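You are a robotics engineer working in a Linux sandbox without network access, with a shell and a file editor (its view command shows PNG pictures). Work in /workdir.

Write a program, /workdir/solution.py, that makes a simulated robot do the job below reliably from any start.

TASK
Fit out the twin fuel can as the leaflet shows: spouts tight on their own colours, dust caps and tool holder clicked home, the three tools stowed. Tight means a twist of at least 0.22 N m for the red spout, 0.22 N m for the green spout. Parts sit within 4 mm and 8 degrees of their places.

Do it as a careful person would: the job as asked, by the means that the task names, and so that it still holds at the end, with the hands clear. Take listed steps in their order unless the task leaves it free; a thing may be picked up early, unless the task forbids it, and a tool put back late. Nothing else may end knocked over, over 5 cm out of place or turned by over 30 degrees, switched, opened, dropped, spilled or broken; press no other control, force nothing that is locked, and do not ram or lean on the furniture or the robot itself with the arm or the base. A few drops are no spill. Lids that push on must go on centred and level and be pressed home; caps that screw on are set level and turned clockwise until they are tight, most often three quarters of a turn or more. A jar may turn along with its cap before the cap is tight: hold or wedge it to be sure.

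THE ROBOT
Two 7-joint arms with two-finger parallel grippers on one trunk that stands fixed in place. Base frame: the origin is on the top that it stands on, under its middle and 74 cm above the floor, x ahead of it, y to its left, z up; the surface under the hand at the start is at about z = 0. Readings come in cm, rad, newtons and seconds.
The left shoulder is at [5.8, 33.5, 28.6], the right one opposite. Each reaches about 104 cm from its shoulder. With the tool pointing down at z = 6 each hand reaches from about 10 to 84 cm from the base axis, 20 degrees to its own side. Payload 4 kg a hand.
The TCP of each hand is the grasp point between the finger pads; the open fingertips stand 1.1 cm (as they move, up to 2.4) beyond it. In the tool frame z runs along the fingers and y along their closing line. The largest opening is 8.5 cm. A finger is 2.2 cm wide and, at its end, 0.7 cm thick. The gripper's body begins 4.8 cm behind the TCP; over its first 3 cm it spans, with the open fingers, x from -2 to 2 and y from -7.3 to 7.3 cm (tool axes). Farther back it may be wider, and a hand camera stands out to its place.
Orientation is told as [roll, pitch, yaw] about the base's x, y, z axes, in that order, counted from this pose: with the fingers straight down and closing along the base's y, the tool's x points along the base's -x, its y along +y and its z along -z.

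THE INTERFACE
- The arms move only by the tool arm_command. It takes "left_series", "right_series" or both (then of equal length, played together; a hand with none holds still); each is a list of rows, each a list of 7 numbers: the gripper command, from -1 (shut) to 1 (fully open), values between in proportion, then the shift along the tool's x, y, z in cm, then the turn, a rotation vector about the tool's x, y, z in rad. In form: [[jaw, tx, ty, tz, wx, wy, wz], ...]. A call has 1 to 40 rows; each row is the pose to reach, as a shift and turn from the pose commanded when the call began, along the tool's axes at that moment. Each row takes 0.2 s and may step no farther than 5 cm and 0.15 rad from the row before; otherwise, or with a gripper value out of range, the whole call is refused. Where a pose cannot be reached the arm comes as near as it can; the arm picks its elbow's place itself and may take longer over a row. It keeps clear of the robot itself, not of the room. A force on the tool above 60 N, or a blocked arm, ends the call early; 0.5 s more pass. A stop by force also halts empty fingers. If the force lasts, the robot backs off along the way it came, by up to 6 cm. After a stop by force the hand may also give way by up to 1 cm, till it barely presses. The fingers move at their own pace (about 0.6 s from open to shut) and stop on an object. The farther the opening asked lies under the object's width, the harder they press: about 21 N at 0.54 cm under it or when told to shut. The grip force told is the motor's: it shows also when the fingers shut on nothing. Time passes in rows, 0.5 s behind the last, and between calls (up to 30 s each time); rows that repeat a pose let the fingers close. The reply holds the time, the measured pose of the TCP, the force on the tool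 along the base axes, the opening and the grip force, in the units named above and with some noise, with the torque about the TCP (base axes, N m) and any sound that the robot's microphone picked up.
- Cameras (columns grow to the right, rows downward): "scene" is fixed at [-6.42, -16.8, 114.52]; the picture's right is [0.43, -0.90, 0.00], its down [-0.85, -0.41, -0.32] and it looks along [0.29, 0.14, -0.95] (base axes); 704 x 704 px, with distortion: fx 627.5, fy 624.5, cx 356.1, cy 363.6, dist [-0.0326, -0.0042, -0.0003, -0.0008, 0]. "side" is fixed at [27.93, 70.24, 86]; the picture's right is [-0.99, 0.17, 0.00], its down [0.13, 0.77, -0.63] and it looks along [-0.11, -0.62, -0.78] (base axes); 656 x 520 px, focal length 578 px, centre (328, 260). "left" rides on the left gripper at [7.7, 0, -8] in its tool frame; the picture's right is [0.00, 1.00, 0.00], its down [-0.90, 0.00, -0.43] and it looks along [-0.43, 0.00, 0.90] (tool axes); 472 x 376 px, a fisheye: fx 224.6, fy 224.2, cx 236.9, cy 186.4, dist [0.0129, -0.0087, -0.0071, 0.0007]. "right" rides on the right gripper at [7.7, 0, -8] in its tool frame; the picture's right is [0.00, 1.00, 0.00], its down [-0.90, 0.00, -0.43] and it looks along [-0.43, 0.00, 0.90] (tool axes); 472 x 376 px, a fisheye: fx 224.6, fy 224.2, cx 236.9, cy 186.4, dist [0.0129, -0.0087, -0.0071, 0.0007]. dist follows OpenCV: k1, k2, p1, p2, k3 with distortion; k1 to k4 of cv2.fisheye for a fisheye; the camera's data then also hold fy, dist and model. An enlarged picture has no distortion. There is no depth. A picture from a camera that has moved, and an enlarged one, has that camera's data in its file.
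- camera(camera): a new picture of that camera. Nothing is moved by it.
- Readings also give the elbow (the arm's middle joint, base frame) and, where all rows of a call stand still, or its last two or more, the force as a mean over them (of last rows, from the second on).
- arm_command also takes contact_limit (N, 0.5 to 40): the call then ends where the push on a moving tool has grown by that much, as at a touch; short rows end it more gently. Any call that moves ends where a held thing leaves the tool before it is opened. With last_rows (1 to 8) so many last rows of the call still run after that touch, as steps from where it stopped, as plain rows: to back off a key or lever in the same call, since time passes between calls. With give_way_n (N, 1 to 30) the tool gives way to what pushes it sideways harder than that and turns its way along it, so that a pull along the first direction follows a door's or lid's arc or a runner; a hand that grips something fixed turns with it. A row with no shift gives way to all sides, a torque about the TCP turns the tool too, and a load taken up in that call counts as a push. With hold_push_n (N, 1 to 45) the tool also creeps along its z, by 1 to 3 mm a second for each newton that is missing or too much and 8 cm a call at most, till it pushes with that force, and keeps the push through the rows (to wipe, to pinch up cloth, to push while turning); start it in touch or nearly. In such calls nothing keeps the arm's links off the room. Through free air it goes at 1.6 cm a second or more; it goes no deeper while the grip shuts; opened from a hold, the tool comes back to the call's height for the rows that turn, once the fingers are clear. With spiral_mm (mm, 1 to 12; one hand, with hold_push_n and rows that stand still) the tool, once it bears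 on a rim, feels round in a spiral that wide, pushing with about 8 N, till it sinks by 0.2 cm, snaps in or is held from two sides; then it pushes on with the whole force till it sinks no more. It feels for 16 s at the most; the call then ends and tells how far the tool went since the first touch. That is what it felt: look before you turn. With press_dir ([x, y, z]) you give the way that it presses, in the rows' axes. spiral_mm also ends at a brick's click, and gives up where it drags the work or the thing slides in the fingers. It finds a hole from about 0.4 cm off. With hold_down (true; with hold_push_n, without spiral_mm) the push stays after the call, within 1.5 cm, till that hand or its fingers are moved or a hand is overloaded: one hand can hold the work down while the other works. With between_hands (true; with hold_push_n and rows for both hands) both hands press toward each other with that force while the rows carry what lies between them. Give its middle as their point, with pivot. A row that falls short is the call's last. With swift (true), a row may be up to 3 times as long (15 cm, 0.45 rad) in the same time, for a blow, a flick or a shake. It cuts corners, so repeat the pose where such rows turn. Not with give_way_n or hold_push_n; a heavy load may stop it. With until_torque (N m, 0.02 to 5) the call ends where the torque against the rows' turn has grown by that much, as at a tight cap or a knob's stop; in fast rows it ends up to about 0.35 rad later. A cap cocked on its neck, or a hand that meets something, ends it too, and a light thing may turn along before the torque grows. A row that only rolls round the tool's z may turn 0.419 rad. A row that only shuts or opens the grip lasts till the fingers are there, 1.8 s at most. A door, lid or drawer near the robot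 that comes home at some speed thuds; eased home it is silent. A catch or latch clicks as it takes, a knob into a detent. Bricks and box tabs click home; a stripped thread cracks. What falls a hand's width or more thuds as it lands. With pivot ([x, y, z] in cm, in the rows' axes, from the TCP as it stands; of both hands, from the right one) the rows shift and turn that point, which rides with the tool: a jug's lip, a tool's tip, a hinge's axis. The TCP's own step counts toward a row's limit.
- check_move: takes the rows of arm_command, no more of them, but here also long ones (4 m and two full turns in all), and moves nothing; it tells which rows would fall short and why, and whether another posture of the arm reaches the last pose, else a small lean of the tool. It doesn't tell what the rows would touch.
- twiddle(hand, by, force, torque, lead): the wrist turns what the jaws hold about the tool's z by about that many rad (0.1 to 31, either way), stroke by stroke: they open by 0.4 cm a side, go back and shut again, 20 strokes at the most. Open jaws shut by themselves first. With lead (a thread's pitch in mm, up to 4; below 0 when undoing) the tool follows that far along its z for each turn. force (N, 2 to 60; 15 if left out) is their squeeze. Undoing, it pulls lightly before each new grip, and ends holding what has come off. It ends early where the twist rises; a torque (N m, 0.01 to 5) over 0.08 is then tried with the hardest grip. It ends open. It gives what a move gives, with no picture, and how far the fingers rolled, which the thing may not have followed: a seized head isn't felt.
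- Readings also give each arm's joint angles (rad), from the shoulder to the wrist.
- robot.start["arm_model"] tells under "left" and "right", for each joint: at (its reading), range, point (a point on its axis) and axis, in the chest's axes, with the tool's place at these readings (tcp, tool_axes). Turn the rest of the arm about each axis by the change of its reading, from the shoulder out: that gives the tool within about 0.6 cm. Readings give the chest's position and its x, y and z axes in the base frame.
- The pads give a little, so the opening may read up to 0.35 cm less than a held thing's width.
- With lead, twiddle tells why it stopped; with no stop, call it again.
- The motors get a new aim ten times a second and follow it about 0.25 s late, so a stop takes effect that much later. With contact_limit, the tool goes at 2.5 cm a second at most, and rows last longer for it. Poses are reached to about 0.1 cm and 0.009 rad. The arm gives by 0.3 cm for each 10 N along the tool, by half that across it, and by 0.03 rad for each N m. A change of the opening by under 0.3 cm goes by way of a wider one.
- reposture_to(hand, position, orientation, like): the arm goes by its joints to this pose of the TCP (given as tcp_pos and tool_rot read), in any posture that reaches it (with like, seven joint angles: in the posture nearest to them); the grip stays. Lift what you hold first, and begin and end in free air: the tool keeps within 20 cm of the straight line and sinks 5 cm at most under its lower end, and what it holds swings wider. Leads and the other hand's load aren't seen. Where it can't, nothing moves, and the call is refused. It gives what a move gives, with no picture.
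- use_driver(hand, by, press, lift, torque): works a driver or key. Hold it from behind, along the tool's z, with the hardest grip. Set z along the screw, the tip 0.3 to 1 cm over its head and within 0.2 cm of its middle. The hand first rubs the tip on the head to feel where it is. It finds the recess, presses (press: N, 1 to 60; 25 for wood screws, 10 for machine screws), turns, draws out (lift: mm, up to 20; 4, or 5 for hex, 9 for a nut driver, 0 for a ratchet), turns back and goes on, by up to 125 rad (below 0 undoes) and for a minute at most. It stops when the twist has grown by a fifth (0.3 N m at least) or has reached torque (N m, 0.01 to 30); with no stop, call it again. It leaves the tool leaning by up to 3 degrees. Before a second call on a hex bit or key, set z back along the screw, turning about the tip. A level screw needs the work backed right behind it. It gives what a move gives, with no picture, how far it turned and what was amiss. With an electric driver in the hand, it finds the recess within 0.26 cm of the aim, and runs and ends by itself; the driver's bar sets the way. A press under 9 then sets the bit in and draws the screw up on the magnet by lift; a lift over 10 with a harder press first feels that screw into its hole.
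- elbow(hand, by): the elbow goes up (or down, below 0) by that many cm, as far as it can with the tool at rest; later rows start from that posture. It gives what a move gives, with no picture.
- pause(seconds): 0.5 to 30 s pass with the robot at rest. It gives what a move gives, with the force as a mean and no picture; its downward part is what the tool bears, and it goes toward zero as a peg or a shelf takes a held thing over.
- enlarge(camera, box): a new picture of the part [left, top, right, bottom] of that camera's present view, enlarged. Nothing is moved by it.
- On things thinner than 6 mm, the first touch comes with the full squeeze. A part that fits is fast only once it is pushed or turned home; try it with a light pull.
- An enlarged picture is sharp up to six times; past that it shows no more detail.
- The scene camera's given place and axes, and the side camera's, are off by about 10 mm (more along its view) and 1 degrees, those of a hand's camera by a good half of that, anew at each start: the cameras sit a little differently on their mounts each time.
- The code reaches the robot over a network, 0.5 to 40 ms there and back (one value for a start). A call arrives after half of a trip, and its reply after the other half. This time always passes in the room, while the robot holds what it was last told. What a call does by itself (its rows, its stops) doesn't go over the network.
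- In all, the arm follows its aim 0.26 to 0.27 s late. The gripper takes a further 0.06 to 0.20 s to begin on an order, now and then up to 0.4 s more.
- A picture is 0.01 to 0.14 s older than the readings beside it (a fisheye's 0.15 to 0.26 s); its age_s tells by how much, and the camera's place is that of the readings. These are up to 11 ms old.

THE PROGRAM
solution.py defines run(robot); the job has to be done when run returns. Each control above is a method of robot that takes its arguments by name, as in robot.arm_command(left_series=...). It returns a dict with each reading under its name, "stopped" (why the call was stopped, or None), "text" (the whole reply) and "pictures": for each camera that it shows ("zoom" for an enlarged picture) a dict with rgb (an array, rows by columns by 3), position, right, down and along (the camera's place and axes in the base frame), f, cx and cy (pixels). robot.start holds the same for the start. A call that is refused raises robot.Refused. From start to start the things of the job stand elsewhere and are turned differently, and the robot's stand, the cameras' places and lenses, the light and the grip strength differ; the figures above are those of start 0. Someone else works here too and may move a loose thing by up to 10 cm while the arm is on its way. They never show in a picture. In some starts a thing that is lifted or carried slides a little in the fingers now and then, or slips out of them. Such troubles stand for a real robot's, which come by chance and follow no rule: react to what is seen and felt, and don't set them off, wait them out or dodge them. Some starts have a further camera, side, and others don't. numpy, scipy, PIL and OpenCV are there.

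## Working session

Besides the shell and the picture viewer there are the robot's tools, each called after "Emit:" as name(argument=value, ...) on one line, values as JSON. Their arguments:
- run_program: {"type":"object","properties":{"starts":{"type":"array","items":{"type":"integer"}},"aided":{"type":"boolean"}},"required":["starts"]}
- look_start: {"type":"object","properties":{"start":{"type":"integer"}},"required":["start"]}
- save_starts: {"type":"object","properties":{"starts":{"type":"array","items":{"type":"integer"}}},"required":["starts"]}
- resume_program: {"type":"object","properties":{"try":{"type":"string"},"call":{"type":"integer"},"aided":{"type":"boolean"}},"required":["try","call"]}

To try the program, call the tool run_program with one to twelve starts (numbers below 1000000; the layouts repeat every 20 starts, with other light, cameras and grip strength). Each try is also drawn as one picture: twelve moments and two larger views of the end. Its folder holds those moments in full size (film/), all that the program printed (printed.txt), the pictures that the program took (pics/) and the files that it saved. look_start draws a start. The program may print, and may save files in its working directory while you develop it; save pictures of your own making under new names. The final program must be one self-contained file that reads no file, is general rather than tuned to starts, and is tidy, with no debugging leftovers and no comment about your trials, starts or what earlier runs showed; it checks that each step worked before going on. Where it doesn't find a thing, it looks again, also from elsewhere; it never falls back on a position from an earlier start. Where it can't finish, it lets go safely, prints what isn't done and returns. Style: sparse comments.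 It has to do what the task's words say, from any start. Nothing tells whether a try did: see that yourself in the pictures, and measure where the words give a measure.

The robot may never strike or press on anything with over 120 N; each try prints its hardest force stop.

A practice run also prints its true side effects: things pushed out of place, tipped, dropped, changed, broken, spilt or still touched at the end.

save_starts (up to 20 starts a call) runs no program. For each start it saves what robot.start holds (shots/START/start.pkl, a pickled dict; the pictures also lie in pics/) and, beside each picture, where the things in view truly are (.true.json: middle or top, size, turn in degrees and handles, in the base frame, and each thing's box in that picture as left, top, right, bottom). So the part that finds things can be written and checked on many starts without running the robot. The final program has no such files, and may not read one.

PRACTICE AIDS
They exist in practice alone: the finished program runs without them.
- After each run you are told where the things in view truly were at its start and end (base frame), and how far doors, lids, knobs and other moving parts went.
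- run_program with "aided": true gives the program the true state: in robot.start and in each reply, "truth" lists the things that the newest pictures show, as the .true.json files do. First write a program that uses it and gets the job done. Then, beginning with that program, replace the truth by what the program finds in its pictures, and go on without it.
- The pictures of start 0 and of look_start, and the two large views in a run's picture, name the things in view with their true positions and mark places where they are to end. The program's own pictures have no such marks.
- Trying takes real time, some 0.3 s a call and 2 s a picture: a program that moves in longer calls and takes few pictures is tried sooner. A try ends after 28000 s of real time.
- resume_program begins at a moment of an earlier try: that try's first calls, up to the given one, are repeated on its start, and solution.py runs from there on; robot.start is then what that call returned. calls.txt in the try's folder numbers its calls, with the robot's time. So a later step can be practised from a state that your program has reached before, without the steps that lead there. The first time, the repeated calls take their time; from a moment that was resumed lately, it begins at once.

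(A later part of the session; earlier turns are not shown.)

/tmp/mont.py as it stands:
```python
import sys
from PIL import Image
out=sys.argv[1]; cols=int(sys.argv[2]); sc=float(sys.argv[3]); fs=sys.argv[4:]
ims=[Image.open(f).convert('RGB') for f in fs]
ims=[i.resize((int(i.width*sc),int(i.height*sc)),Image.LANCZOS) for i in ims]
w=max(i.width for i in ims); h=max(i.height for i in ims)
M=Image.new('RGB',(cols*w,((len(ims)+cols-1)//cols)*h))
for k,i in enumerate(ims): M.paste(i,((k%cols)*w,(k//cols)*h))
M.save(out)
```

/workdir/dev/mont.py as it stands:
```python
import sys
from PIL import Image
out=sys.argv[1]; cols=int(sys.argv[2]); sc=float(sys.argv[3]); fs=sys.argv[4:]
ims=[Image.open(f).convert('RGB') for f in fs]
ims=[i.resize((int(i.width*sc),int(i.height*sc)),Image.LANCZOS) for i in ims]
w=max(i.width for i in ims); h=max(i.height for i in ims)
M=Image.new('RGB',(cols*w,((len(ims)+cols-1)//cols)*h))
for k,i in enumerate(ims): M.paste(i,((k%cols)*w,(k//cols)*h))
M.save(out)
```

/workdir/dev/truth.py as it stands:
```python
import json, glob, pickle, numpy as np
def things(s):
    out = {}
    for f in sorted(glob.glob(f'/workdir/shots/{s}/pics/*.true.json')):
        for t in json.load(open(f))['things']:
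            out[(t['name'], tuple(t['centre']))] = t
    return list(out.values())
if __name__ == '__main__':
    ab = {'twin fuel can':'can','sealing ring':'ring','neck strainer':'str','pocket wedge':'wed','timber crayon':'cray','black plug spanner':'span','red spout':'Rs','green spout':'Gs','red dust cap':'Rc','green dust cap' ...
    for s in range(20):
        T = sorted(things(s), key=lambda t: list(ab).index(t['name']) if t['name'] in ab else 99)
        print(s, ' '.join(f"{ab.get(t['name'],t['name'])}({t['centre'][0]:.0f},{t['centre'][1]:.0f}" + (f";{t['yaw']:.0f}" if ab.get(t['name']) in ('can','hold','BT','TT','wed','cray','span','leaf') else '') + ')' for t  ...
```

```bash
cd /workdir; cat dev/off.py; cat dev/mock.py; cat dev/res.sh; cat dev/debug.py
```

```text
"""offline access to the fits of a run"""
import sys, glob, pickle, json, os, time
sys.path.insert(0, '/workdir/dev')
src = ''.join(open(p).read() + '\n' for p in sorted(glob.glob('/workdir/src/*.py')))
tmp = '/tmp/off_src_%d.py' % os.getpid(); open(tmp, 'w').write(src); exec(compile(src, tmp, 'exec'))
np.set_printoptions(precision=2, suppress=True, linewidth=200)
_start = pickle.load(open('/workdir/shots/0/start.pkl', 'rb'))
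class R0: start = _start
@functools.cache
def pic_files(run):
    calls = [int(l.split()[0]) for l in open(f'/workdir/runs/{run}/calls.txt') if l.split()[-1] == 'enlarge']
    files = sorted(glob.glob(f'/workdir/runs/{run}/pics/*_zoom.png'), key=lambda p: int(os.path.basename(p).split('_')[0]))
    assert len(calls) == len(files), (len(calls), len(files))
    return dict(zip(calls, files))
def load_view(run, index, balls, carried, error, by):
    f = pic_files(run)[index]; p = json.load(open(f[:-3] + 'json')); p['rgb'] = cv2.imread(f)[:, :, ::-1]
    class L: pass
    L.error = error
    v = View(p, L, balls.astype(float), {by[n]: q for n, q in carried.items()}); v.index = index; v.raw = p['rgb']
    return v
def load_fit(run, n):
    d = pickle.load(open(f'/workdir/runs/{run}/fits/{n}.pkl', 'rb'))
    job = Job(R0); by = {t.name: t for t in job.room.things}
    for name, t in by.items():
        t.pose, t.seat = d['things'][name]
        if t.seat is not None: job.can.riders.append(t)
    d['views'] = [load_view(run, *v, by) for v in d['views']]
    d['job'], d['thing'] = job, by[d['thing']]
    return d
def overlay(view, room, thing, pose, size=420, crop=None, zoom=1):
    im = np.ascontiguousarray(view.raw[:, :, ::-1])
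    im = cv2.resize(im, None, fx=zoom, fy=zoom, interpolation=cv2.INTER_CUBIC)
    rows = visible_edges(room, thing, pose, view)
    px = (view.pixels(carry(pose, rows[:, :3])) + 0.5) * zoom - 0.5
    for u, v in px: cv2.circle(im, (int(round(u * 16)), int(round(v * 16))), 18, (0, 255, 255), -1, cv2.LINE_AA, 4)
    if crop is not None:
        c = (view.pixels(carry(pose, np.array([crop[:3]], float)))[0] * zoom).astype(int); r = int(crop[3] * view.scale(carry(pose, np.array([crop[:3]], float)))[0] * zoom)
        im = cv2.getRectSubPix(im, (2 * r, 2 * r), tuple(map(float, c)))
    return cv2.resize(im, (size, size), interpolation=cv2.INTER_AREA)
def sheet(images, cols, path='/tmp/m.png'):
    images = list(images); images += [0 * images[0]] * (-len(images) % cols)
    cv2.imwrite(path, np.vstack([np.hstack(images[i:i + cols]) for i in range(0, len(images), cols)]))
def load_snap(run, n):
    things, hands, home = pickle.load(open(f'/workdir/runs/{run}/snaps/{n}.pkl', 'rb'))
    job = Job(R0); job.can_home = home
    for t in job.room.things:
        t.pose, t.seat, t.last_place = things[t.name]
        if t.seat is not None: job.can.riders.append(t)
    return job
def parked(job):
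    for h in job.hands:
        poses = shift(24, 56 * h.side, 42) @ turn("z", ring_of(8)) @ DOWN
        j, c = h.best_postures(poses); h.joints = j[c.argmin()]; h.pose = forward(h.side, h.joints)[2]
"""kinematic mock: checks the program's logic and its routes offline"""
import sys, glob, pickle, time, os
sys.path.insert(0, '/workdir/dev')
import truth
src = ''.join(open(p).read() + '\n' for p in sorted(glob.glob('/workdir/src/*.py')) + ['/workdir/dev/debug.py', '/workdir/dev/world.py'])
tmp = '/tmp/mock_src_%d.py' % os.getpid(); open(tmp, 'w').write(src); exec(compile(src, tmp, 'exec'))
class Mock:
    class Refused(Exception): pass
    def __init__(s, start):
        s.start = pickle.load(open(f'/workdir/shots/{start}/start.pkl', 'rb')); s.clock = 0
        s.q = {h: np.array(s.start[h + '_joint angles']) for h in ('left', 'right')}
        s.pose = {h: forward(s.side(h), s.q[h])[2] for h in s.q}; s.gap = {h: 8.5 for h in s.q}; s.turned = 0; s.twist = 0; s.worst = 9
    def side(s, h): return 1 if h == 'left' else -1
    def reply(s, stopped=None, text=''):
        s.clock += 1; r = {'stopped': stopped, 'text': text, 'clock': s.clock}
        for h in s.q:
            r.update({h + '_tcp_pos': s.pose[h][:3, 3].tolist(), h + '_tool_rot': Rotation.from_matrix((s.pose[h] @ DOWN)[:3, :3]).as_euler('xyz'), h + '_joint angles': s.q[h], h + '_finger_gap': s.gap[h], h + '_contact_force': [0, 0, 0], h + '_torque': [0, 0, s.twist]})
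        return r
    def pause(s, seconds): return s.reply()
    def reposture_to(s, hand, position, orientation, like):
        s.q[hand] = np.array(like); s.pose[hand] = forward(s.side(hand), s.q[hand])[2]; return s.reply()
    def ik(s, h, goal):
        q = s.q[h].copy()
        for _ in range(30):
            p = forward(s.side(h), q)[2]; e = vector_of(inv(p) @ goal) * [1, 1, 1, 20, 20, 20]
            if norm(e) < 0.01: break
            ps = forward(s.side(h), q + 1e-4 * np.eye(7))[2]
            J = np.array([vector_of(inv(p) @ x) for x in ps]).T / 1e-4 * np.array([1, 1, 1, 20, 20, 20])[:, None]
            W = np.diag([1, 1, 1, 1, 1, 1, 400.0] if norm(e[:5]) < 0.3 else np.ones(7))
            q = np.clip(q + W @ J.T @ np.linalg.solve(J @ W @ J.T + 0.5 * np.eye(6), e), JOINT_LOW, JOINT_HIGH)
        s.q[h] = q; s.pose[h] = goal
        return norm(e) < 0.3
    def arm_command(s, left_series=None, right_series=None, **o):
        h = 'left' if left_series else 'right'; rows = np.array(left_series or right_series); assert len(rows) <= 40
        d = np.diff(np.vstack([np.zeros(7), rows]), axis=0)
        assert norm(d[:, 1:4], axis=1).max() <= 5 and (norm(d[:, 4:], axis=1).max() <= 0.15 or not rows[:, 1:6].any() and np.abs(d[:, 6]).max() < 0.419), d
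        hand = s.job.hands[h == 'right']; p0 = s.pose[h]; jaw = rows[0, 0]
        s.twist = 0.45 * (o.get('hold_push_n') == 13 and rows[:, 4:].any())
        if jaw > -1: s.gap[h] = (jaw + 1) / 2 * 8.5
        elif not hand.held: s.gap[h] = s.width
        step = s.step
        if o.get('hold_push_n') == PULL: s.ik(h, shift(z=1) @ p0); return s.reply()
        for row in rows:
            goal = p0 @ motion(row[1:])
            if o.get('until_torque'):
                s.turned += 0.15
                if hand.held: goal = shift(z=-(hand.held_pose()[2, 3] - 17.4) * 0.5) @ goal
                if s.turned > 19: s.turned = 0; return s.reply('torque')
            if o.get('contact_limit') and hand.held is step.thing and (goal @ hand.hold)[2, 3] < step.seat[2, 3] + (0.9 if step.thing.shape is SPOUT else 0.05) < (p0 @ hand.hold)[2, 3] + 0.5: return s.reply('touch')
            if not s.ik(h, goal): return s.reply(None, 'out of reach')
        return s.reply(None, 'heard: click' if o.get('hold_push_n', 0) in (12, 18) else '')
class FakeFit:
    def __init__(s, room, thing, views, pose, *a, **k): s.pose, s.support, s.count, s.doubt = pose, 0.9, 200, np.zeros(6)
def shuffle(real, seed):
    rng = np.random.default_rng(seed); room = real.room; S = [s.thing for s in real.steps]
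    if real.trays[0].pose is None: real.trays[0].put(shift(S[0].pose[0, 3] + 8.9, (S[0].pose[1, 3] + S[1].pose[1, 3]) / 2, 0) @ FACING)
    bt, tt = (t.pose[:3, 3] for t in real.trays); wall = real.wall.pose[0, 3]; mid = (bt[1] + tt[1]) / 2
    if real.leaflet.pose is None: real.leaflet.put(shift(wall - 11.9, tt[1] - 9, 0) @ FACING)
    loose = [real.can, *S[4:8]] + ([S[8], S[2], S[3]] if seed >= 1100 else [])
    for t in loose: t.put(None)
    for t in loose:
        while True:
            if t is real.can:
                yaw = rng.uniform(-np.pi, np.pi) if rng.random() < 0.7 else np.radians(rng.normal(-87, 3))
                pose = shift(rng.uniform(17, wall - 17), mid + rng.uniform(-5, 7)) @ turn('z', yaw) @ shift(0, 1, 0)
                b = placed(pose, CAN.balls())
                if room.clearance(b, floor=-np.inf) > 0.2: break
            elif t is S[8]:
                pose = shift(rng.uniform(12, wall - 24), rng.uniform(tt[1] - 10, mid)) @ turn('z', rng.uniform(-np.pi, np.pi))
                m = (TOOL_TRAY.high - np.abs(carry(inv(real.trays[1].pose) @ pose, HOLDER.corners)))[:, :2].min(1)
                if m.min() > 0.8: pose = shift(z=0.4) @ pose
                if room.clearance(placed(shift(z=0.4) @ pose, HOLDER.balls()), [real.trays[1]] if m.min() > 0.8 else [], floor=-np.inf) > 1.5: break
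            else:
                pose = shift(rng.uniform(4, wall - 9), rng.uniform(mid - 6, mid + 40)); p = pose[:3, 3]
                if norm(p) < 13 or norm(p) > 75: continue
                margin = (BLUE_TRAY.high - np.abs(within(real.trays[0].pose, p)))[:2].min(); r = t.shape.high[0]
                if -r - 0.3 < margin < r + 0.8: continue
                if margin > 0: pose = shift(z=0.4) @ pose
                b = placed(shift(z=0.5) @ pose, t.shape.balls())
                if room.clearance(b, [real.trays[0]], floor=-np.inf) > 2.0: break
        t.put(pose)
    print('   can', real.can.pose[:2, 3], '%.0f' % np.degrees(np.arctan2(real.can.pose[1, 0], real.can.pose[0, 0])), 'wall %.0f' % wall, *(t.pose[:2, 3] for t in loose[1:]))
def play(number):
    start = number % 20
    global SPY, Fit, favourite, LOG
    os.makedirs(f'/tmp/mock/{number}', exist_ok=True); os.chdir(f'/tmp/mock/{number}'); print('---', number, flush=True); LOG = None
    m = Mock(start); SPY = Spy(m); job = m.job = Job(SPY); ts = truth.things(start); m.step = job.steps[0]
    real = Job(Mock(start)); set_truth(real, ts)
    if number >= 1000: shuffle(real, number)
    where = {t.name: t.pose for t in real.room.things}
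    Fit = FakeFit; favourite = lambda room, thing, views, poses, step: poses[len(poses) // 2]
    class V:
        lens = None
        def eye(self): return np.array([0, 0, 50.0])
    Hand.picture = lambda self, points: V()
    def identify(thing, views, *a): thing.put(where[thing.name]); return thing.pose is not None
    job.scout.identify = identify; job.scout.coloured = lambda *a: True
    def furniture(wall, leaflet, views):
        job.scout.stand(job.hands[0], np.array([66.0, 12, 20]), grid([40, 36], [12], [50])); wall.put(where['wall']); leaflet.put(where['leaflet'])
        if os.environ.get('MORE'): job.scout.wide_views(MORE_STATIONS)
    job.scout.find_furniture = furniture
    for n in ('take', 'install'):
        def wrapped(*a, n=n, f=getattr(job, n)):
            if n == 'take': m.width = a[2].width
            else: m.step = a[0]
            return f(*a)
        setattr(job, n, wrapped)
    for t in ('blue tray',):
        if where[t] is None: where[t] = shift(where['sealing ring of the red side'][0, 3] + 8.9, (where['sealing ring of the red side'][1, 3] + where['sealing ring of the green side'][1, 3]) / 2, 0) @ FACING
    t0 = time.time(); job.run(); print('   calls', SPY.n, '%.0f s' % (time.time() - t0), flush=True)
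if __name__ == '__main__':
    for s in sys.argv[1:]: play(int(s))
#!/bin/bash
# usage: res.sh try call [extra]
cd /workdir; python -c "print('RESUME = ($2, %r)' % open('runs/$1/snaps/$2.pkl','rb').read())" > /tmp/resume.py; python dev/build.py dev/debug.py /tmp/resume.py $3
# ================================================================ dev only
import time, pickle, traceback, os
np.set_printoptions(precision=2, suppress=True, linewidth=200)
def wrap(a): return (a + np.pi) % (2 * np.pi) - np.pi
def truth_pose(t):
    c = np.array(t['centre'], float); yaw = np.radians(t['yaw']); n = t['name']
    if n == 'twin fuel can': return shift(c[0], c[1], 0) @ turn('z', yaw) @ shift(0, 1.0, 0)
    return None
CAP_S = 5400
class Spy:
    def __init__(s, robot): s.r = robot; s.start = robot.start; s.Refused = robot.Refused; s.n = 0; s.clock = 0; s.truth = []; s.t0 = time.time()
    def __getattr__(s, name):
        def f(**kw):
            if time.time() - s.t0 > CAP_S: raise KeyboardInterrupt('real-time cap')
            try: r = getattr(s.r, name)(**kw)
            except s.Refused as e:
                log('REFUSED', name, str(e)[:150]); raise
            s.n += 1; s.last = r; s.clock = r.get('clock', s.clock)
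            if name in ('camera', 'enlarge'): s.truth = r.get('truth', [])
            else:
                ex = [l[:200] for l in r['text'].split('\n') if l and not any(l.startswith(k) for k in ('left_', 'right_', 'chest', 'clock', 'truth', 'head')) and 'joints allow' not in l]
                if ex: log(name, ex)
            return r
        return f
SPY = None; LOG = None; DEPTH = [0]
def log(*a):
    global LOG
    if LOG is None: LOG = open('log.txt', 'w')
    print('%4d %4.0f %4.0f' % (SPY.n, SPY.clock, time.time() - SPY.t0), ' ' * DEPTH[0], *a, file=LOG, flush=True)
def short(a):
    if isinstance(a, Step): return a.thing.name
    if isinstance(a, (Thing, Hand)): return a.name
    if isinstance(a, (int, float, bool, str, np.floating)) or a is None: return str(round(a, 2) if isinstance(a, (float, np.floating)) else a)[:40]
    return '.'
def state(h):
    return f"{h.name[0]} {h.pose[:3, 3]} tilt {np.degrees(tilt_of(h.pose @ DOWN)):.0f} F{h.force} T{h.torque} gap {h.gap} q7 {h.joints[6]:.2f}" + (f" held {h.held_pose()[:3, 3]} tilt {np.degrees(tilt_of(h.held_pose())):.1f}" if h.held else '')
def trace(cls, name, enter=True, after=None):
    if not hasattr(cls, name): return
    old = getattr(cls, name)
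    def new(self, *a, **k):
        if enter: log(name, *map(short, a))
        DEPTH[0] += 1
        try: r = old(self, *a, **k)
        except Trouble as e:
            log('!!', name, e); raise
        except Exception:
            log('BUG', traceback.format_exc()); raise
        finally: DEPTH[0] -= 1
        try:
            if after: after(self, r, *a)
        except Exception as e: log('trace error', name, repr(e))
        return r
    setattr(cls, name, new)
def hand_after(name):
    return lambda s, r, h, *a: log(name, '->', short(r), state(h))
for n in ('survey', 'install', 'fetch', 'pass_over', 'glance', 'set_down', 'make_room', 'click', 'run_down', 'tighten', 'locate', 'move_can', 'back_out'): trace(Job, n)
for n in ('lower', 'roll', 'resists', 'ease_in'): trace(Job, n, False, hand_after(n))
trace(Job, 'take', False, lambda s, r, h, *a: log('take', state(h), 'grip', SPY.last.get(h.name + '_grasp_force')))
trace(Job, 'push', False, lambda s, r, h, f, *a: log('push', f, state(h)) if f not in (2, SCREW_PUSH, TIGHTENING_PUSH) else None)
trace(Job, 'lift', False, lambda s, r, h, *a: log('lifted', state(h)))
trace(Job, 'unwedge'); trace(Job, 'feel_in', True, hand_after('feel_in'))
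trace(Job, 'can_strayed', False, lambda s, r: log('strayed', np.array(r)))
trace(Job, 'let_go', False, lambda s, r, h, *a: log('let_go', h.name))
trace(Job, 'sits', False, lambda s, r, st, *a: log('sits', r, st.thing.middle() - st.thing.middle(s.seat_near(st, st.thing.pose)), 'rot', np.degrees(vector_of(inv(s.seat_near(st, st.thing.pose)) @ st.thing.pose)[3:])) if st.brought else None)
trace(Job, 'bring', True, lambda s, r, h, *a: log('brought', state(h)))
trace(Job, 'choose', False, lambda s, r, *a: log('choose', r[0].name, 'lean %.0f' % np.degrees(r[1].lean), 'w', r[1].width, 'open', r[2].opening, 'cost %.1f' % r[2].cost))
trace(Hand, 'torque_about', False, lambda h, r, *a: log('twist %.2f' % r[2], r[:2], state(h)))
for n in ('seek', 'inspect'): trace(Scout, n)
trace(Scout, 'calibrate', True, lambda s, r, h, *a: log('lens', h.lens.error * [1, 1, 1, 57, 57, 57]))
trace(Scout, 'identify', False, lambda s, r, t, *a: log('identify', t.name, r, t.middle() if r else ''))
trace(Scout, 'confirm', False, lambda s, r, t, *a: None if r else log('confirm FAILED', t.name))
trace(Scout, 'feel', False, lambda s, r, h, *a: log('feel', h.hold[:3, 3], state(h)))
old_ease = Job.ease_in
def new_ease(self, hand, step, enough):
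    errs = []; aim = self.aim
    def spy(h, st, height):
        g = aim(h, st, height); errs.append('%.2f' % norm((g @ h.hold - h.held_pose())[:2, 3])); return g
    self.aim = spy
    try: return old_ease(self, hand, step, enough)
    finally: del self.aim; log('ease', *errs)
Job.ease_in = new_ease
TRUE_NAME = {'ring': 'sealing ring', 'strainer': 'neck strainer', 'spout of the red': 'red spout', 'spout of the green': 'green spout', 'cap of the red': 'red dust cap', 'cap of the green': 'green dust cap',
             'holder': 'tool holder', 'wedge': 'pocket wedge', 'crayon': 'timber crayon', 'spanner': 'black plug spanner', 'can': 'twin fuel can'}
NFIT = [0]
def overlay(view, room, thing, pose):
    im = np.ascontiguousarray(np.clip(view.image, 0, 255).astype('u1')[:, :, ::-1])
    rows = visible_edges(room, thing, pose, view)
    px = view.pixels(carry(pose, rows[:, :3]))
    for u, v in px: cv2.circle(im, (int(round(u * 16)), int(round(v * 16))), 14, (0, 255, 255), -1, cv2.LINE_AA, 4)
    return cv2.resize(im, (420, 420), interpolation=cv2.INTER_AREA)
old_fit = Fit.__init__
def new_fit(self, room, thing, views, pose, *a, **k):
    old_fit(self, room, thing, views, pose, *a, **k)
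    NFIT[0] += 1
    name = next((v for k_, v in TRUE_NAME.items() if k_ in thing.name), None)
    mid = thing.middle(self.pose); err = ''
    ts = [t for t in SPY.truth if t['name'] == name]
    if ts:
        t = min(ts, key=lambda t: norm(np.array(t['centre']) - mid))
        err = 'err %s' % (mid - t['centre'] if name != 'twin fuel can' else np.r_[(self.pose - truth_pose(t))[:2, 3], np.degrees(wrap(np.arctan2(self.pose[1, 0], self.pose[0, 0]) - np.radians(t['yaw'])))]) + ' true tilt %s yaw %s' % (t['tilt'], t['yaw'])
    log('fit%d' % NFIT[0], thing.name[:14], 'v%d' % len(views), 'sup %.2f' % self.support, 'mid', mid, 'tilt %.1f' % np.degrees(tilt_of(self.pose)), '' if thing.shape.round and tilt_of(self.pose) < 0.5 else 'x %.0f z %.0f' % tuple(np.degrees(np.arctan2(self.pose[1, [0, 2]], self.pose[0, [0, 2]]))), 'moved %.2f' % norm(mid - thing.middle(pose)), err)
    if hasattr(views[0], 'index'):
        os.makedirs('fits', exist_ok=True)
        pickle.dump(dict(thing=thing.name, pose=pose, a=a[:4], result=self.pose, support=self.support, truth=ts, things={t.name: (t.pose, t.seat) for t in room.things},
            views=[(v.index, v.robot_balls.astype('f2'), {t.name: p for t, p in v.carried.items()}, v.lens.error) for v in views]), open('fits/%d.pkl' % NFIT[0], 'wb'))
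    if len(views) <= 4:
        os.makedirs('fits', exist_ok=True)
        cv2.imwrite('fits/%d.jpg' % NFIT[0], np.hstack([overlay(v, room, thing, self.pose) for v in views]))
Fit.__init__ = new_fit
old_picture = Hand.picture
def new_picture(self, points):
    view = old_picture(self, points); view.index = SPY.n; return view
Hand.picture = new_picture
def snapshot(job, tag):
    things = {t.name: (t.pose, t.seat, t.last_place) for t in job.room.things}
    hands = {h.name: (h.lens.error, h.lens.nominal, h.jaw, h.held and h.held.name, h.hold, h.width) for h in job.hands}
    os.makedirs('snaps', exist_ok=True)
    hands['steps'] = {s.thing.name: (s.attempts, s.brought, s.fast) for s in job.steps}
    pickle.dump((things, hands, job.can_home), open('snaps/%d.pkl' % SPY.n, 'wb')); log('SNAP', SPY.n, tag)
old_install = Job.install
def new_install(self, step):
    snapshot(self, step.thing.name); return old_install(self, step)
Job.install = new_install
RESUME = None
def run(robot):
    global SPY
    SPY = Spy(robot)
    log('begun', time.strftime('%H:%M:%S'), os.getpid(), os.cpu_count())
    try:
        if RESUME:
            things, hands, home = pickle.loads(RESUME[1])
            SPY.n = RESUME[0]
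            SPY.start = dict(SPY.pause(seconds=0.5)); SPY.start['pictures'] = {h: SPY.camera(camera=h)['pictures'][h] for h in ('left', 'right')}
        job = Job(SPY)
        if RESUME:
            job.can_home = home
            by = {t.name: t for t in job.room.things}
            for n, t in by.items():
                t.pose, t.seat, t.last_place = things[n]
                if t.seat is not None: job.can.riders.append(t)
            for h in job.hands:
                h.lens.error, h.lens.nominal, h.jaw, held, h.hold, h.width = hands[h.name]; h.held = by.get(held)
            for st in job.steps: st.attempts, st.brought, st.fast = hands.get('steps', {}).get(st.thing.name, (0, False, False))
            job.survey = lambda: None
            job.steps[:] = [s for s in job.steps if s.thing.seat is None]
        job.run()
    except (Exception, KeyboardInterrupt):
        log(traceback.format_exc()); print(traceback.format_exc()[-700:])
    import resource
    log('END', 'cpu %.0f' % time.process_time(), 'MB', resource.getrusage(resource.RUSAGE_SELF).ru_maxrss // 1000)
```

```bash
cd /workdir; cat src/20_shapes.py
```

```text
# ---------------------------------------------------------------- shapes

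def circle(radius, z, x=0.0, y=0.0, step=0.22):
    """An edge is a list of rows: a point and the edge's direction there."""
    a = ring_of(max(16, int(2 * np.pi * radius / step)))
    return np.c_[x + radius * np.cos(a), y + radius * np.sin(a), z + 0 * a,
                 -np.sin(a), np.cos(a), 0 * a]


def line(start, end, step=0.22):
    start, along = np.array(start, float), np.subtract(end, start)
    count = max(2, int(norm(along) / step))
    share = (np.arange(count)[:, None] + 0.5) / count
    return np.c_[start + share * along, np.tile(along / norm(along), (count, 1))]


def polyline(corners, step=0.22):
    return np.vstack([line(a, b, step) for a, b in zip(corners, corners[1:])])


def rectangle(x, y, z, step=0.22):
    return polyline([(x[i], y[j], z) for i, j in ((0, 0), (1, 0), (1, 1), (0, 1), (0, 0))], step)


def carry_edges(pose, rows):
    return np.c_[carry(pose, rows[:, :3]), rows[:, 3:] @ pose[:3, :3].T]


def flanks(low, high, eye, step):
    """Outline of a cone about z, given by two (radius, z), as seen from eye."""
    (r0, z0), (r1, z1) = low, high
    cosine = (r0 + (r1 - r0) / (z1 - z0) * (eye[2] - z0)) / max(np.hypot(*eye[:2]), 1e-6)
    if abs(cosine) > 0.9:
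        return np.zeros((0, 6))
    sides = np.arctan2(eye[1], eye[0]) + np.array([1, -1]) * np.arccos(cosine)
    return np.vstack([line((r0 * np.cos(a), r0 * np.sin(a), z0),
                           (r1 * np.cos(a), r1 * np.sin(a), z1), step) for a in sides])


def rod(start, end, radius):
    """A cylinder as a cone with its own frame."""
    along = np.subtract(end, start)
    mount = shift(*start) @ turn("z", np.arctan2(along[1], along[0]))
    mount = mount @ turn("y", angle_between(along, (0, 0, 1)))
    return (radius, 0), (radius, norm(along)), mount, 0.4 if norm(along) > 3 else 0.2


def hull_of(solid):
    rim = solid[6] * np.c_[np.cos(ring_of(12)), np.sin(ring_of(12)), np.zeros(12)]
    return (solid[:3] + solid[3:6] * grid(*[(-1, 1)] * 3)[:, None] + rim).reshape(-1, 3)


class Shape:
    """Solids for keeping clear of a thing, edges for finding it in pictures."""

    def __init__(self, solids, edges=(), cones=(), body=None, profile=()):
        self.solids = np.array(solids)
        self.fixed_edges = np.vstack([np.zeros((0, 6)), *edges])
        self.outline = np.vstack([self.fixed_edges, *(circle(*each) for each in profile)])[:, :3]
        self.cones = cones
        self.body = body
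        self.round = bool(profile)
        reach = self.solids[:, 3:6] + np.outer(self.solids[:, 6], [1, 1, 0])
        self.low = (self.solids[:, :3] - reach).min(0)
        self.high = (self.solids[:, :3] + reach).max(0)
        self.middle = (self.low + self.high) / 2
        self.corners = grid(*zip(self.low, self.high))
        self.hulls = [hull_of(solid) for solid in self.solids]

    def edges(self, eye):
        rows = [self.fixed_edges]
        for low, high, mount, step in self.cones:
            rows.append(carry_edges(mount, flanks(low, high, within(mount, eye), step)))
        return np.vstack(rows)

    def contains(self, points):
        if self.body:
            return self.body(points)
        return solid_distance(self.solids, points) < -0.015

    def balls(self):
        """Balls (x, y, z, radius) that cover the solids."""
        balls = []
        for solid in self.solids:
            half = solid[3:6] + [solid[6], solid[6], 0]
            radius = np.clip(half.min(), 0.6, 1.6)
            inner = np.maximum(half - radius, 0)
            axes = [np.linspace(-h, h, int(np.ceil(1.5 * h / radius)) + 1) for h in inner]
            centres = grid(*axes) + solid[:3]
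            depth = -solid_distance([solid], centres)
            centres = centres[depth > 0.6 * min(radius, half.min()) - 0.1]
            balls.append(np.c_[centres, np.full(len(centres), 1.1 * radius)])
        return np.vstack(balls)


def lathe(profile, circles, solids, bore=0.0, skip=(), steps=(0.22, 0.22)):
    """A turned part from its outer profile of (radius, z)."""
    radii, heights = np.array(profile, float).T

    def body(points):
        radius = np.hypot(points[..., 0], points[..., 1])
        outer = np.interp(points[..., 2], heights, radii, left=0, right=0)
        return (radius < outer - 0.015) & (radius > bore + 0.015)

    cones = [(a, b, np.eye(4), steps[1]) for a, b in zip(profile, profile[1:])
             if b[1] - a[1] > 0.5 and a not in skip]
    return Shape(solids, [circle(*c, step=steps[0]) for c in circles], cones, body, profile)


HALVES = {"red": (-13.24, 1.655), "green": (4.51, 13.22)}
NECK_X = {"red": -9.2, "green": 9.2}
FLANGE_TOP, NECK_TOP, RAIL_TOP = 16.7, 19.2, 15.2
HOLDER_SEAT = shift(0, -9.6, 8.5)
HOLDER_TOP = 9.8


def can_shape():
    side, top, round_ = 6.74, 16.0, 1.34
    solids = [block(x, (-side, side), (0, top), round_) for x in HALVES.values()]
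    solids += [block((-3.3, 4.85), (-6.93, 5), (1, 15.1)),
               block((-4.8, 4.2), (1.1, 3.1), (15, 21.6), 0.9),
               block((-1.5, 1.5), (-7.93, -7.58), (8.5, 14.2)),
               block((-1.0, 1.0), (-7.93, -7.58), (8.5, RAIL_TOP)),
               block((-2.2, 2.2), (-8.6, -6.9), (7.75, 8.5))]
    edges = [polyline([(-1.5, -7.93, 8.5), (-1.5, -7.93, 14.2), (-1.03, -7.93, RAIL_TOP),
                       (1.03, -7.93, RAIL_TOP), (1.5, -7.93, 14.2), (1.5, -7.93, 8.5)]),
             line((-1, -7.6, RAIL_TOP), (1, -7.6, RAIL_TOP)),
             line((-3.2, -6.93, 15.1), (4.7, -6.93, 15.1))]
    cones, cores, bores = [], [], []
    y, z = side - round_, top - round_
    for low, high in np.add(list(HALVES.values()), (round_, -round_)):
        cores.append(block((low, high), (-y, y), (0, z)))
        rim = [(low, -y, z), (high, -y, z), (high, y, z), (low, y, z)]
        for corner, following in zip(rim, rim[1:] + rim):
            cones += [rod(corner, following, round_), rod(corner, (*corner[:2], 4), round_)]
    for x in NECK_X.values():
        solids += [post(2.75, (16, FLANGE_TOP), x), post(1.87, (16, NECK_TOP), x)]
        bores.append(post(1.6, (16, NECK_TOP + 1), x))
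        edges += [circle(r, z, x) for r, z in
                  ((1.6, NECK_TOP), (1.85, NECK_TOP), (2.75, FLANGE_TOP), (2.75, 16))]
        cones.append(rod((x, 0, 17.4), (x, 0, 18.8), 1.95))

    def body(points):
        tanks = solid_distance(cores, points) - round_
        inner = np.minimum(tanks, solid_distance(solids[2:], points))
        return (inner < -0.015) & (solid_distance(bores, points) > 0.015)

    return Shape(solids, edges, cones, body)


def holder_shape():
    top = HOLDER_TOP
    solids = [block((-6, 6), (-1.59, 1.59), (0, top))]
    edges = [rectangle((-6, 6), (-1.59, 1.59), top), rectangle((-6, 6), (-1.59, 1.59), 0, 0.4),
             rectangle((-2.74, 2.74), (-1.17, 1.17), top),
             circle(0.75, top, -4.5), circle(1.13, top, 4.5)]
    for side in (-1, 1):
        solids.append(block(sorted((side, 2 * side)), (1.5, 2.48), (0, 6.93)))
        edges += [line((6 * side, y, 0), (6 * side, y, top), 0.3) for y in (-1.59, 1.59)]
        edges += [line((x * side, 2.48, 0), (x * side, 2.48, 6.93), 0.4) for x in (0.97, 2.0)]
        edges.append(polyline([(2 * side, 1.6, 6.93), (2 * side, 2.48, 6.93), (side, 2.48, 6.93)]))
    return Shape(solids, edges)


def wedge_shape():
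    heights, halves = (0, 8, 11), (0.14, 1.07, 1.07)
    edges = [polyline([(x, side * y, z) for y, z in zip(halves, heights)])
             for x in (-2.59, 2.59) for side in (-1, 1)]
    edges += [rectangle((-2.59, 2.59), (-y, y), z) for y, z in ((0.14, 0), (1.07, 11))]

    def body(points):
        half = np.interp(points[..., 2], heights, halves, left=0, right=0)
        return (np.abs(points[..., 0]) < 2.57) & (np.abs(points[..., 1]) < half - 0.015)

    return Shape([block((-2.6, 2.6), (-0.6, 0.6), (0, 4)),
                  block((-2.6, 2.6), (-1.1, 1.1), (4, 11))], edges, body=body)


SPANNER_HEAD = 15.03


def spanner_shape():
    blade = np.array([(0.305, 0.05, 0), (0.375, 0.185, 1.34), (0.345, 0.305, 2.08)])
    edges = [polyline(list(blade * (x, y, 1)), 0.12) for x in (-1, 1) for y in (-1, 1)]
    edges.append(line((-0.3, 0, 0), (0.3, 0, 0), 0.08))
    for radius, ends in ((1.08, (-3.385, -1.0)), (0.92, (2.38, 0.7))):
        hexagon = [(radius * np.sin(a), SPANNER_HEAD + radius * np.cos(a))
                   for a in np.arange(7) * np.pi / 3]
        edges += [polyline([(x, *corner) for corner in hexagon], 0.25) for x in ends]
        edges += [line((ends[0], *corner), (ends[1], *corner), 0.3) for corner in hexagon[1:]]

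    def body(points):
        x, y, z = np.moveaxis(points, -1, 0)
        socket = np.interp(x, (-3.385, -1.0, -0.9, 0.6, 0.7, 2.38),
                           (1.06, 1.06, 0.83, 0.83, 0.9, 0.9), left=0, right=0)
        head = np.maximum(np.abs(y) / 0.866, 0.577 * np.abs(y) + np.abs(z - SPANNER_HEAD)) < socket
        shaft = (np.hypot(x, y) < 0.36) & (z > 2.08) & (z < SPANNER_HEAD)
        width, depth = (np.interp(z, blade[:, 2], half, left=0, right=0) for half in blade.T[:2])
        return head | shaft | (np.abs(x) < width - 0.015) & (np.abs(y) < depth - 0.015)

    return Shape([post(0.4, (0, 14)), block((-3.4, 2.4), (-1.1, 1.1), (14, 16.1))],
                 edges, [rod((0, 0, 2.08), (0, 0, 14.2), 0.38)], body)


def tray_shape(x, y, height, rests):
    """A tray of half sizes x and y; its y runs away from the robot."""
    solids, edges = [block((-x, x), (-y, y), (0, 0.4)), *rests], []
    for side in (-1, 1):
        solids.append(block((-x, x), sorted((side * y, side * (y - 0.5))), (0, height)))
        solids.append(block(sorted((side * x, side * (x - 0.5))), (-y, y), (0, height)))
        edges.append(line((1.5 - x, side * y, height), (x - 1.5, side * y, height), 0.8))
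        edges.append(line((side * x, 1.5 - y, height), (side * x, y - 1.5, height), 0.8))
    return Shape(solids, edges)


def leaflet_shape():
    solids = [block((-21, 21), (0.58 * z - 9.7, 9.7), (0, z + 2.65)) for z in np.arange(10) * 2.65]
    edges = [line((-21, y, z), (21, y, z), 1.0)
             for y, z in ((-9.6, 0.3), (-5.1, 8.9), (-0.5, 16.4), (5.6, 26.5))]
    edges += [line((x, -9.6, 0.3), (x, 5.6, 26.5), 0.6) for x in (-21, 21)]
    return Shape(solids, edges, body=lambda points: points[..., 1] > 0.58 * points[..., 2] - 9)


WALL = Shape([block((-150, 150), (0, 30), (0, 29)), block((-150, 150), (-4, 30), (26, 29)),
              block((-150, 150), (4, 30), (0, 150))],
             [line((-40, y, z), (10, y, z), 1.0) for y, z in ((-0.1, 0), (-4.03, 26), (-4.03, 29))])
LEAFLET = leaflet_shape()
CAN = can_shape()
HOLDER = holder_shape()
WEDGE = wedge_shape()
SPANNER = spanner_shape()
RING = lathe([(2.6, 0), (2.6, 0.6)], [(r, z) for r in (2.08, 2.595) for z in (0.02, 0.58)],
             [post(2.6, (0, 0.6))], bore=2.08)
STRAINER = lathe([(1.25, 0), (1.4, 2.84), (1.9, 2.85), (1.9, 3.57)],
                 [(1.9, 2.85), (1.9, 3.56), (1.337, 3.6)],
                 [post(1.4, (0, 2.85)), post(1.9, (2.85, 3.6))], skip=[(1.25, 0)])
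SPOUT = lathe([(2.45, 0), (2.45, 3.05), (1.05, 4.92), (0.95, 8.15), (1.25, 8.16), (1.25, 8.45),
               (0.85, 8.46), (0.85, 9.85), (0.7, 10)],
              [(2.45, 0), (2.44, 3.07), (1.25, 8.16), (1.25, 8.45), (0.85, 9.85), (0.55, 10)],
              [post(2.5, (0, 3.6)), post(1.7, (3.6, 4.6)), post(1.2, (4.6, 8.45)),
               post(0.85, (8.45, 10))])
CAP = lathe([(1.25, 0), (1.25, 2), (1.05, 2.2)], [(0.88, 0), (1.25, 0), (1.25, 2), (1.05, 2.2)],
            [post(1.25, (0, 2.2))])
CRAYON = lathe(*[[(0.5, 0), (0.785, 0.4), (0.785, 10.4), (0.7, 10.5)]] * 2,
               [post(0.8, (0, 10.5))], steps=(0.13, 0.3))
BLUE_TRAY = tray_shape(10, 14.5, 1.2, [
    block((x - 2.9, x + 2.9), (y - 0.25, y + 0.25), (0, 1.2))
    for x in (-4.2, 4.2) for y in (-10.05, -7.75)])
TOOL_TRAY = tray_shape(12.3, 14.5, 1.6, [
    block((-8.6, -4.6), (-1.4, -0.8), (0, 1.2)),
    *(block((-1.05, 1.45), (y - 0.6, y + 0.6), (0, 2)) for y in (-10.05, -4.35)),
    *(block((4, 9.2), (y - 0.3, y + 0.3), (0, 1.4)) for y in (-10.15, -4.3))])


class Thing:
    """Something on the table. A fitted part has a seat on the can and rides with it."""

    def __init__(self, name, shape, colour=None, pose=None):
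        self.name, self.shape, self.colour, self.pose = name, shape, colour, pose
        self.seat = self.last_place = None
        self.riders = []

    def put(self, pose):
        if self.pose is not None:
            self.last_place = self.middle()
        self.pose = pose
        for rider in self.riders:
            rider.put(None if pose is None else pose @ rider.seat)

    def middle(self, pose=None):
        return carry(self.pose if pose is None else pose, self.shape.middle[None])[0]

    def edges(self, eye):
        rows = [self.shape.edges(eye)]
        for rider in self.riders:
            rows.append(carry_edges(rider.seat, rider.edges(within(rider.seat, eye))))
        return np.vstack(rows)
```

```bash
cd /workdir; ls runs/037_start147/film; cat dev/world.py; cat dev/truth.py | head -40; python dev/mont.py /tmp/m.png 3 1 runs/037_start147/pics/{917,920,923}_zoom.png
```

```text
00_0s.png
01_44s.png
02_98s.png
03_209s.png
04_292s.png
05_402s.png
06_554s.png
07_765s.png
08_1004s.png
09_1246s.png
10_1490s.png
11_1681s.png
def truth_pose(t):
    """dev only: model pose from a truth entry"""
    c = np.array(t['centre'], float); yaw = np.radians(t['yaw']); n = t['name']
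    if n == 'twin fuel can': return shift(c[0], c[1], 0) @ turn('z', yaw) @ shift(0, 1.0, 0)
    if n == 'tool holder': return shift(*c) @ turn('z', yaw) @ shift(0, -0.45, -4.9)
    if n == 'pocket wedge': return shift(*c) @ turn('z', yaw) @ turn('x', np.radians(t['tilt'])) @ shift(z=-5.5)
    if n == 'timber crayon': return shift(*c) @ turn('z', yaw) @ turn('x', -np.radians(t['tilt'])) @ shift(z=-5.25)
    if n == 'black plug spanner': return shift(*c) @ turn('z', yaw) @ turn('x', np.radians(t['tilt'])) @ shift(0.48, 0, -8.05)
    if 'tray' in n or 'leaflet' in n: return shift(c[0], c[1], 0) @ turn('z', yaw)
    return shift(c[0], c[1], c[2] - t['size'][2] / 2)
def match_truth(job):
    """name in truth -> things of the job"""
    S = [s.thing for s in job.steps]
    return {'twin fuel can': [job.can], 'sealing ring': S[0:2], 'neck strainer': S[2:4], 'red spout': [S[4]], 'green spout': [S[5]],
            'red dust cap': [S[6]], 'green dust cap': [S[7]], 'tool holder': [S[8]], 'pocket wedge': [S[9]], 'timber crayon': [S[10]],
            'black plug spanner': [S[11]], 'blue fittings tray': [job.trays[0]], 'beige tool tray': [job.trays[1]], 'fuel can leaflet': [job.leaflet]}
def set_truth(job, ts):
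    m = {k: list(v) for k, v in match_truth(job).items()}
    for t in ts:
        if m.get(t['name']): m[t['name']].pop(0).put(truth_pose(t))
    wedge = job.steps[9].thing
    x = job.leaflet.pose[0, 3] + 11.9 if job.leaflet.pose is not None else round((wedge.middle()[0] + 40) / 5) * 5
    job.wall.put(shift(x, 0, 0) @ FACING)
    if job.trays[1].pose is None: job.trays[1].put(shift(*(wedge.middle()[:2] + [6.7, 6.7]), 0) @ FACING)
    job.unseen.put(None)
import json, glob, pickle, numpy as np
def things(s):
    out = {}
    for f in sorted(glob.glob(f'/workdir/shots/{s}/pics/*.true.json')):
        for t in json.load(open(f))['things']:
            out[(t['name'], tuple(t['centre']))] = t
    return list(out.values())
if __name__ == '__main__':
    ab = {'twin fuel can':'can','sealing ring':'ring','neck strainer':'str','pocket wedge':'wed','timber crayon':'cray','black plug spanner':'span','red spout':'Rs','green spout':'Gs','red dust cap':'Rc','green dust cap':'Gc','tool holder':'hold','blue fittings tray':'BT','beige tool tray':'TT','fuel can leaflet':'leaf'}
    for s in range(20):
        T = sorted(things(s), key=lambda t: list(ab).index(t['name']) if t['name'] in ab else 99)
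        print(s, ' '.join(f"{ab.get(t['name'],t['name'])}({t['centre'][0]:.0f},{t['centre'][1]:.0f}" + (f";{t['yaw']:.0f}" if ab.get(t['name']) in ('can','hold','BT','TT','wed','cray','span','leaf') else '') + ')' for t in T))
```

View /tmp/m.png

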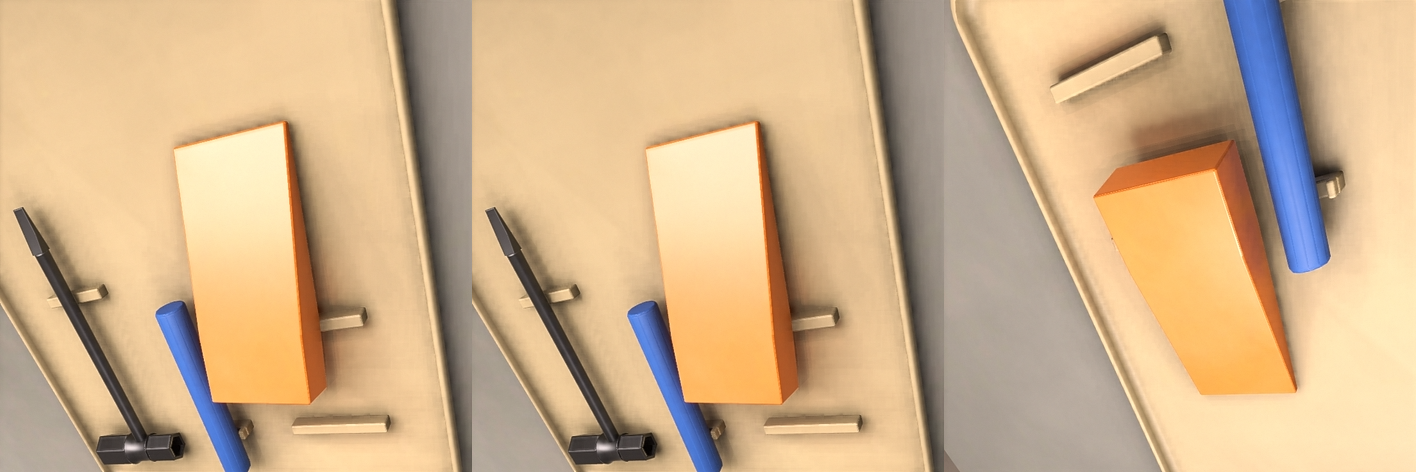

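```bash
cd /workdir; ls pics | head -30; ls runs | head -20; grep -l leaf -r dev/*.py
```

```text
002_start0
003_start0
004_start7
005_start7
006_start7
007_start17
008_start7
009_start7
010_start1
011_start1
012_start1
013_start1
014_start1
015_start1
016_start1
017_start1
018_start1
019_start1
020_start1
021_start1
dev/mock.py
dev/phys.py
dev/t4.py
dev/t5.py
dev/t9.py
dev/truth.py
dev/world.py
```

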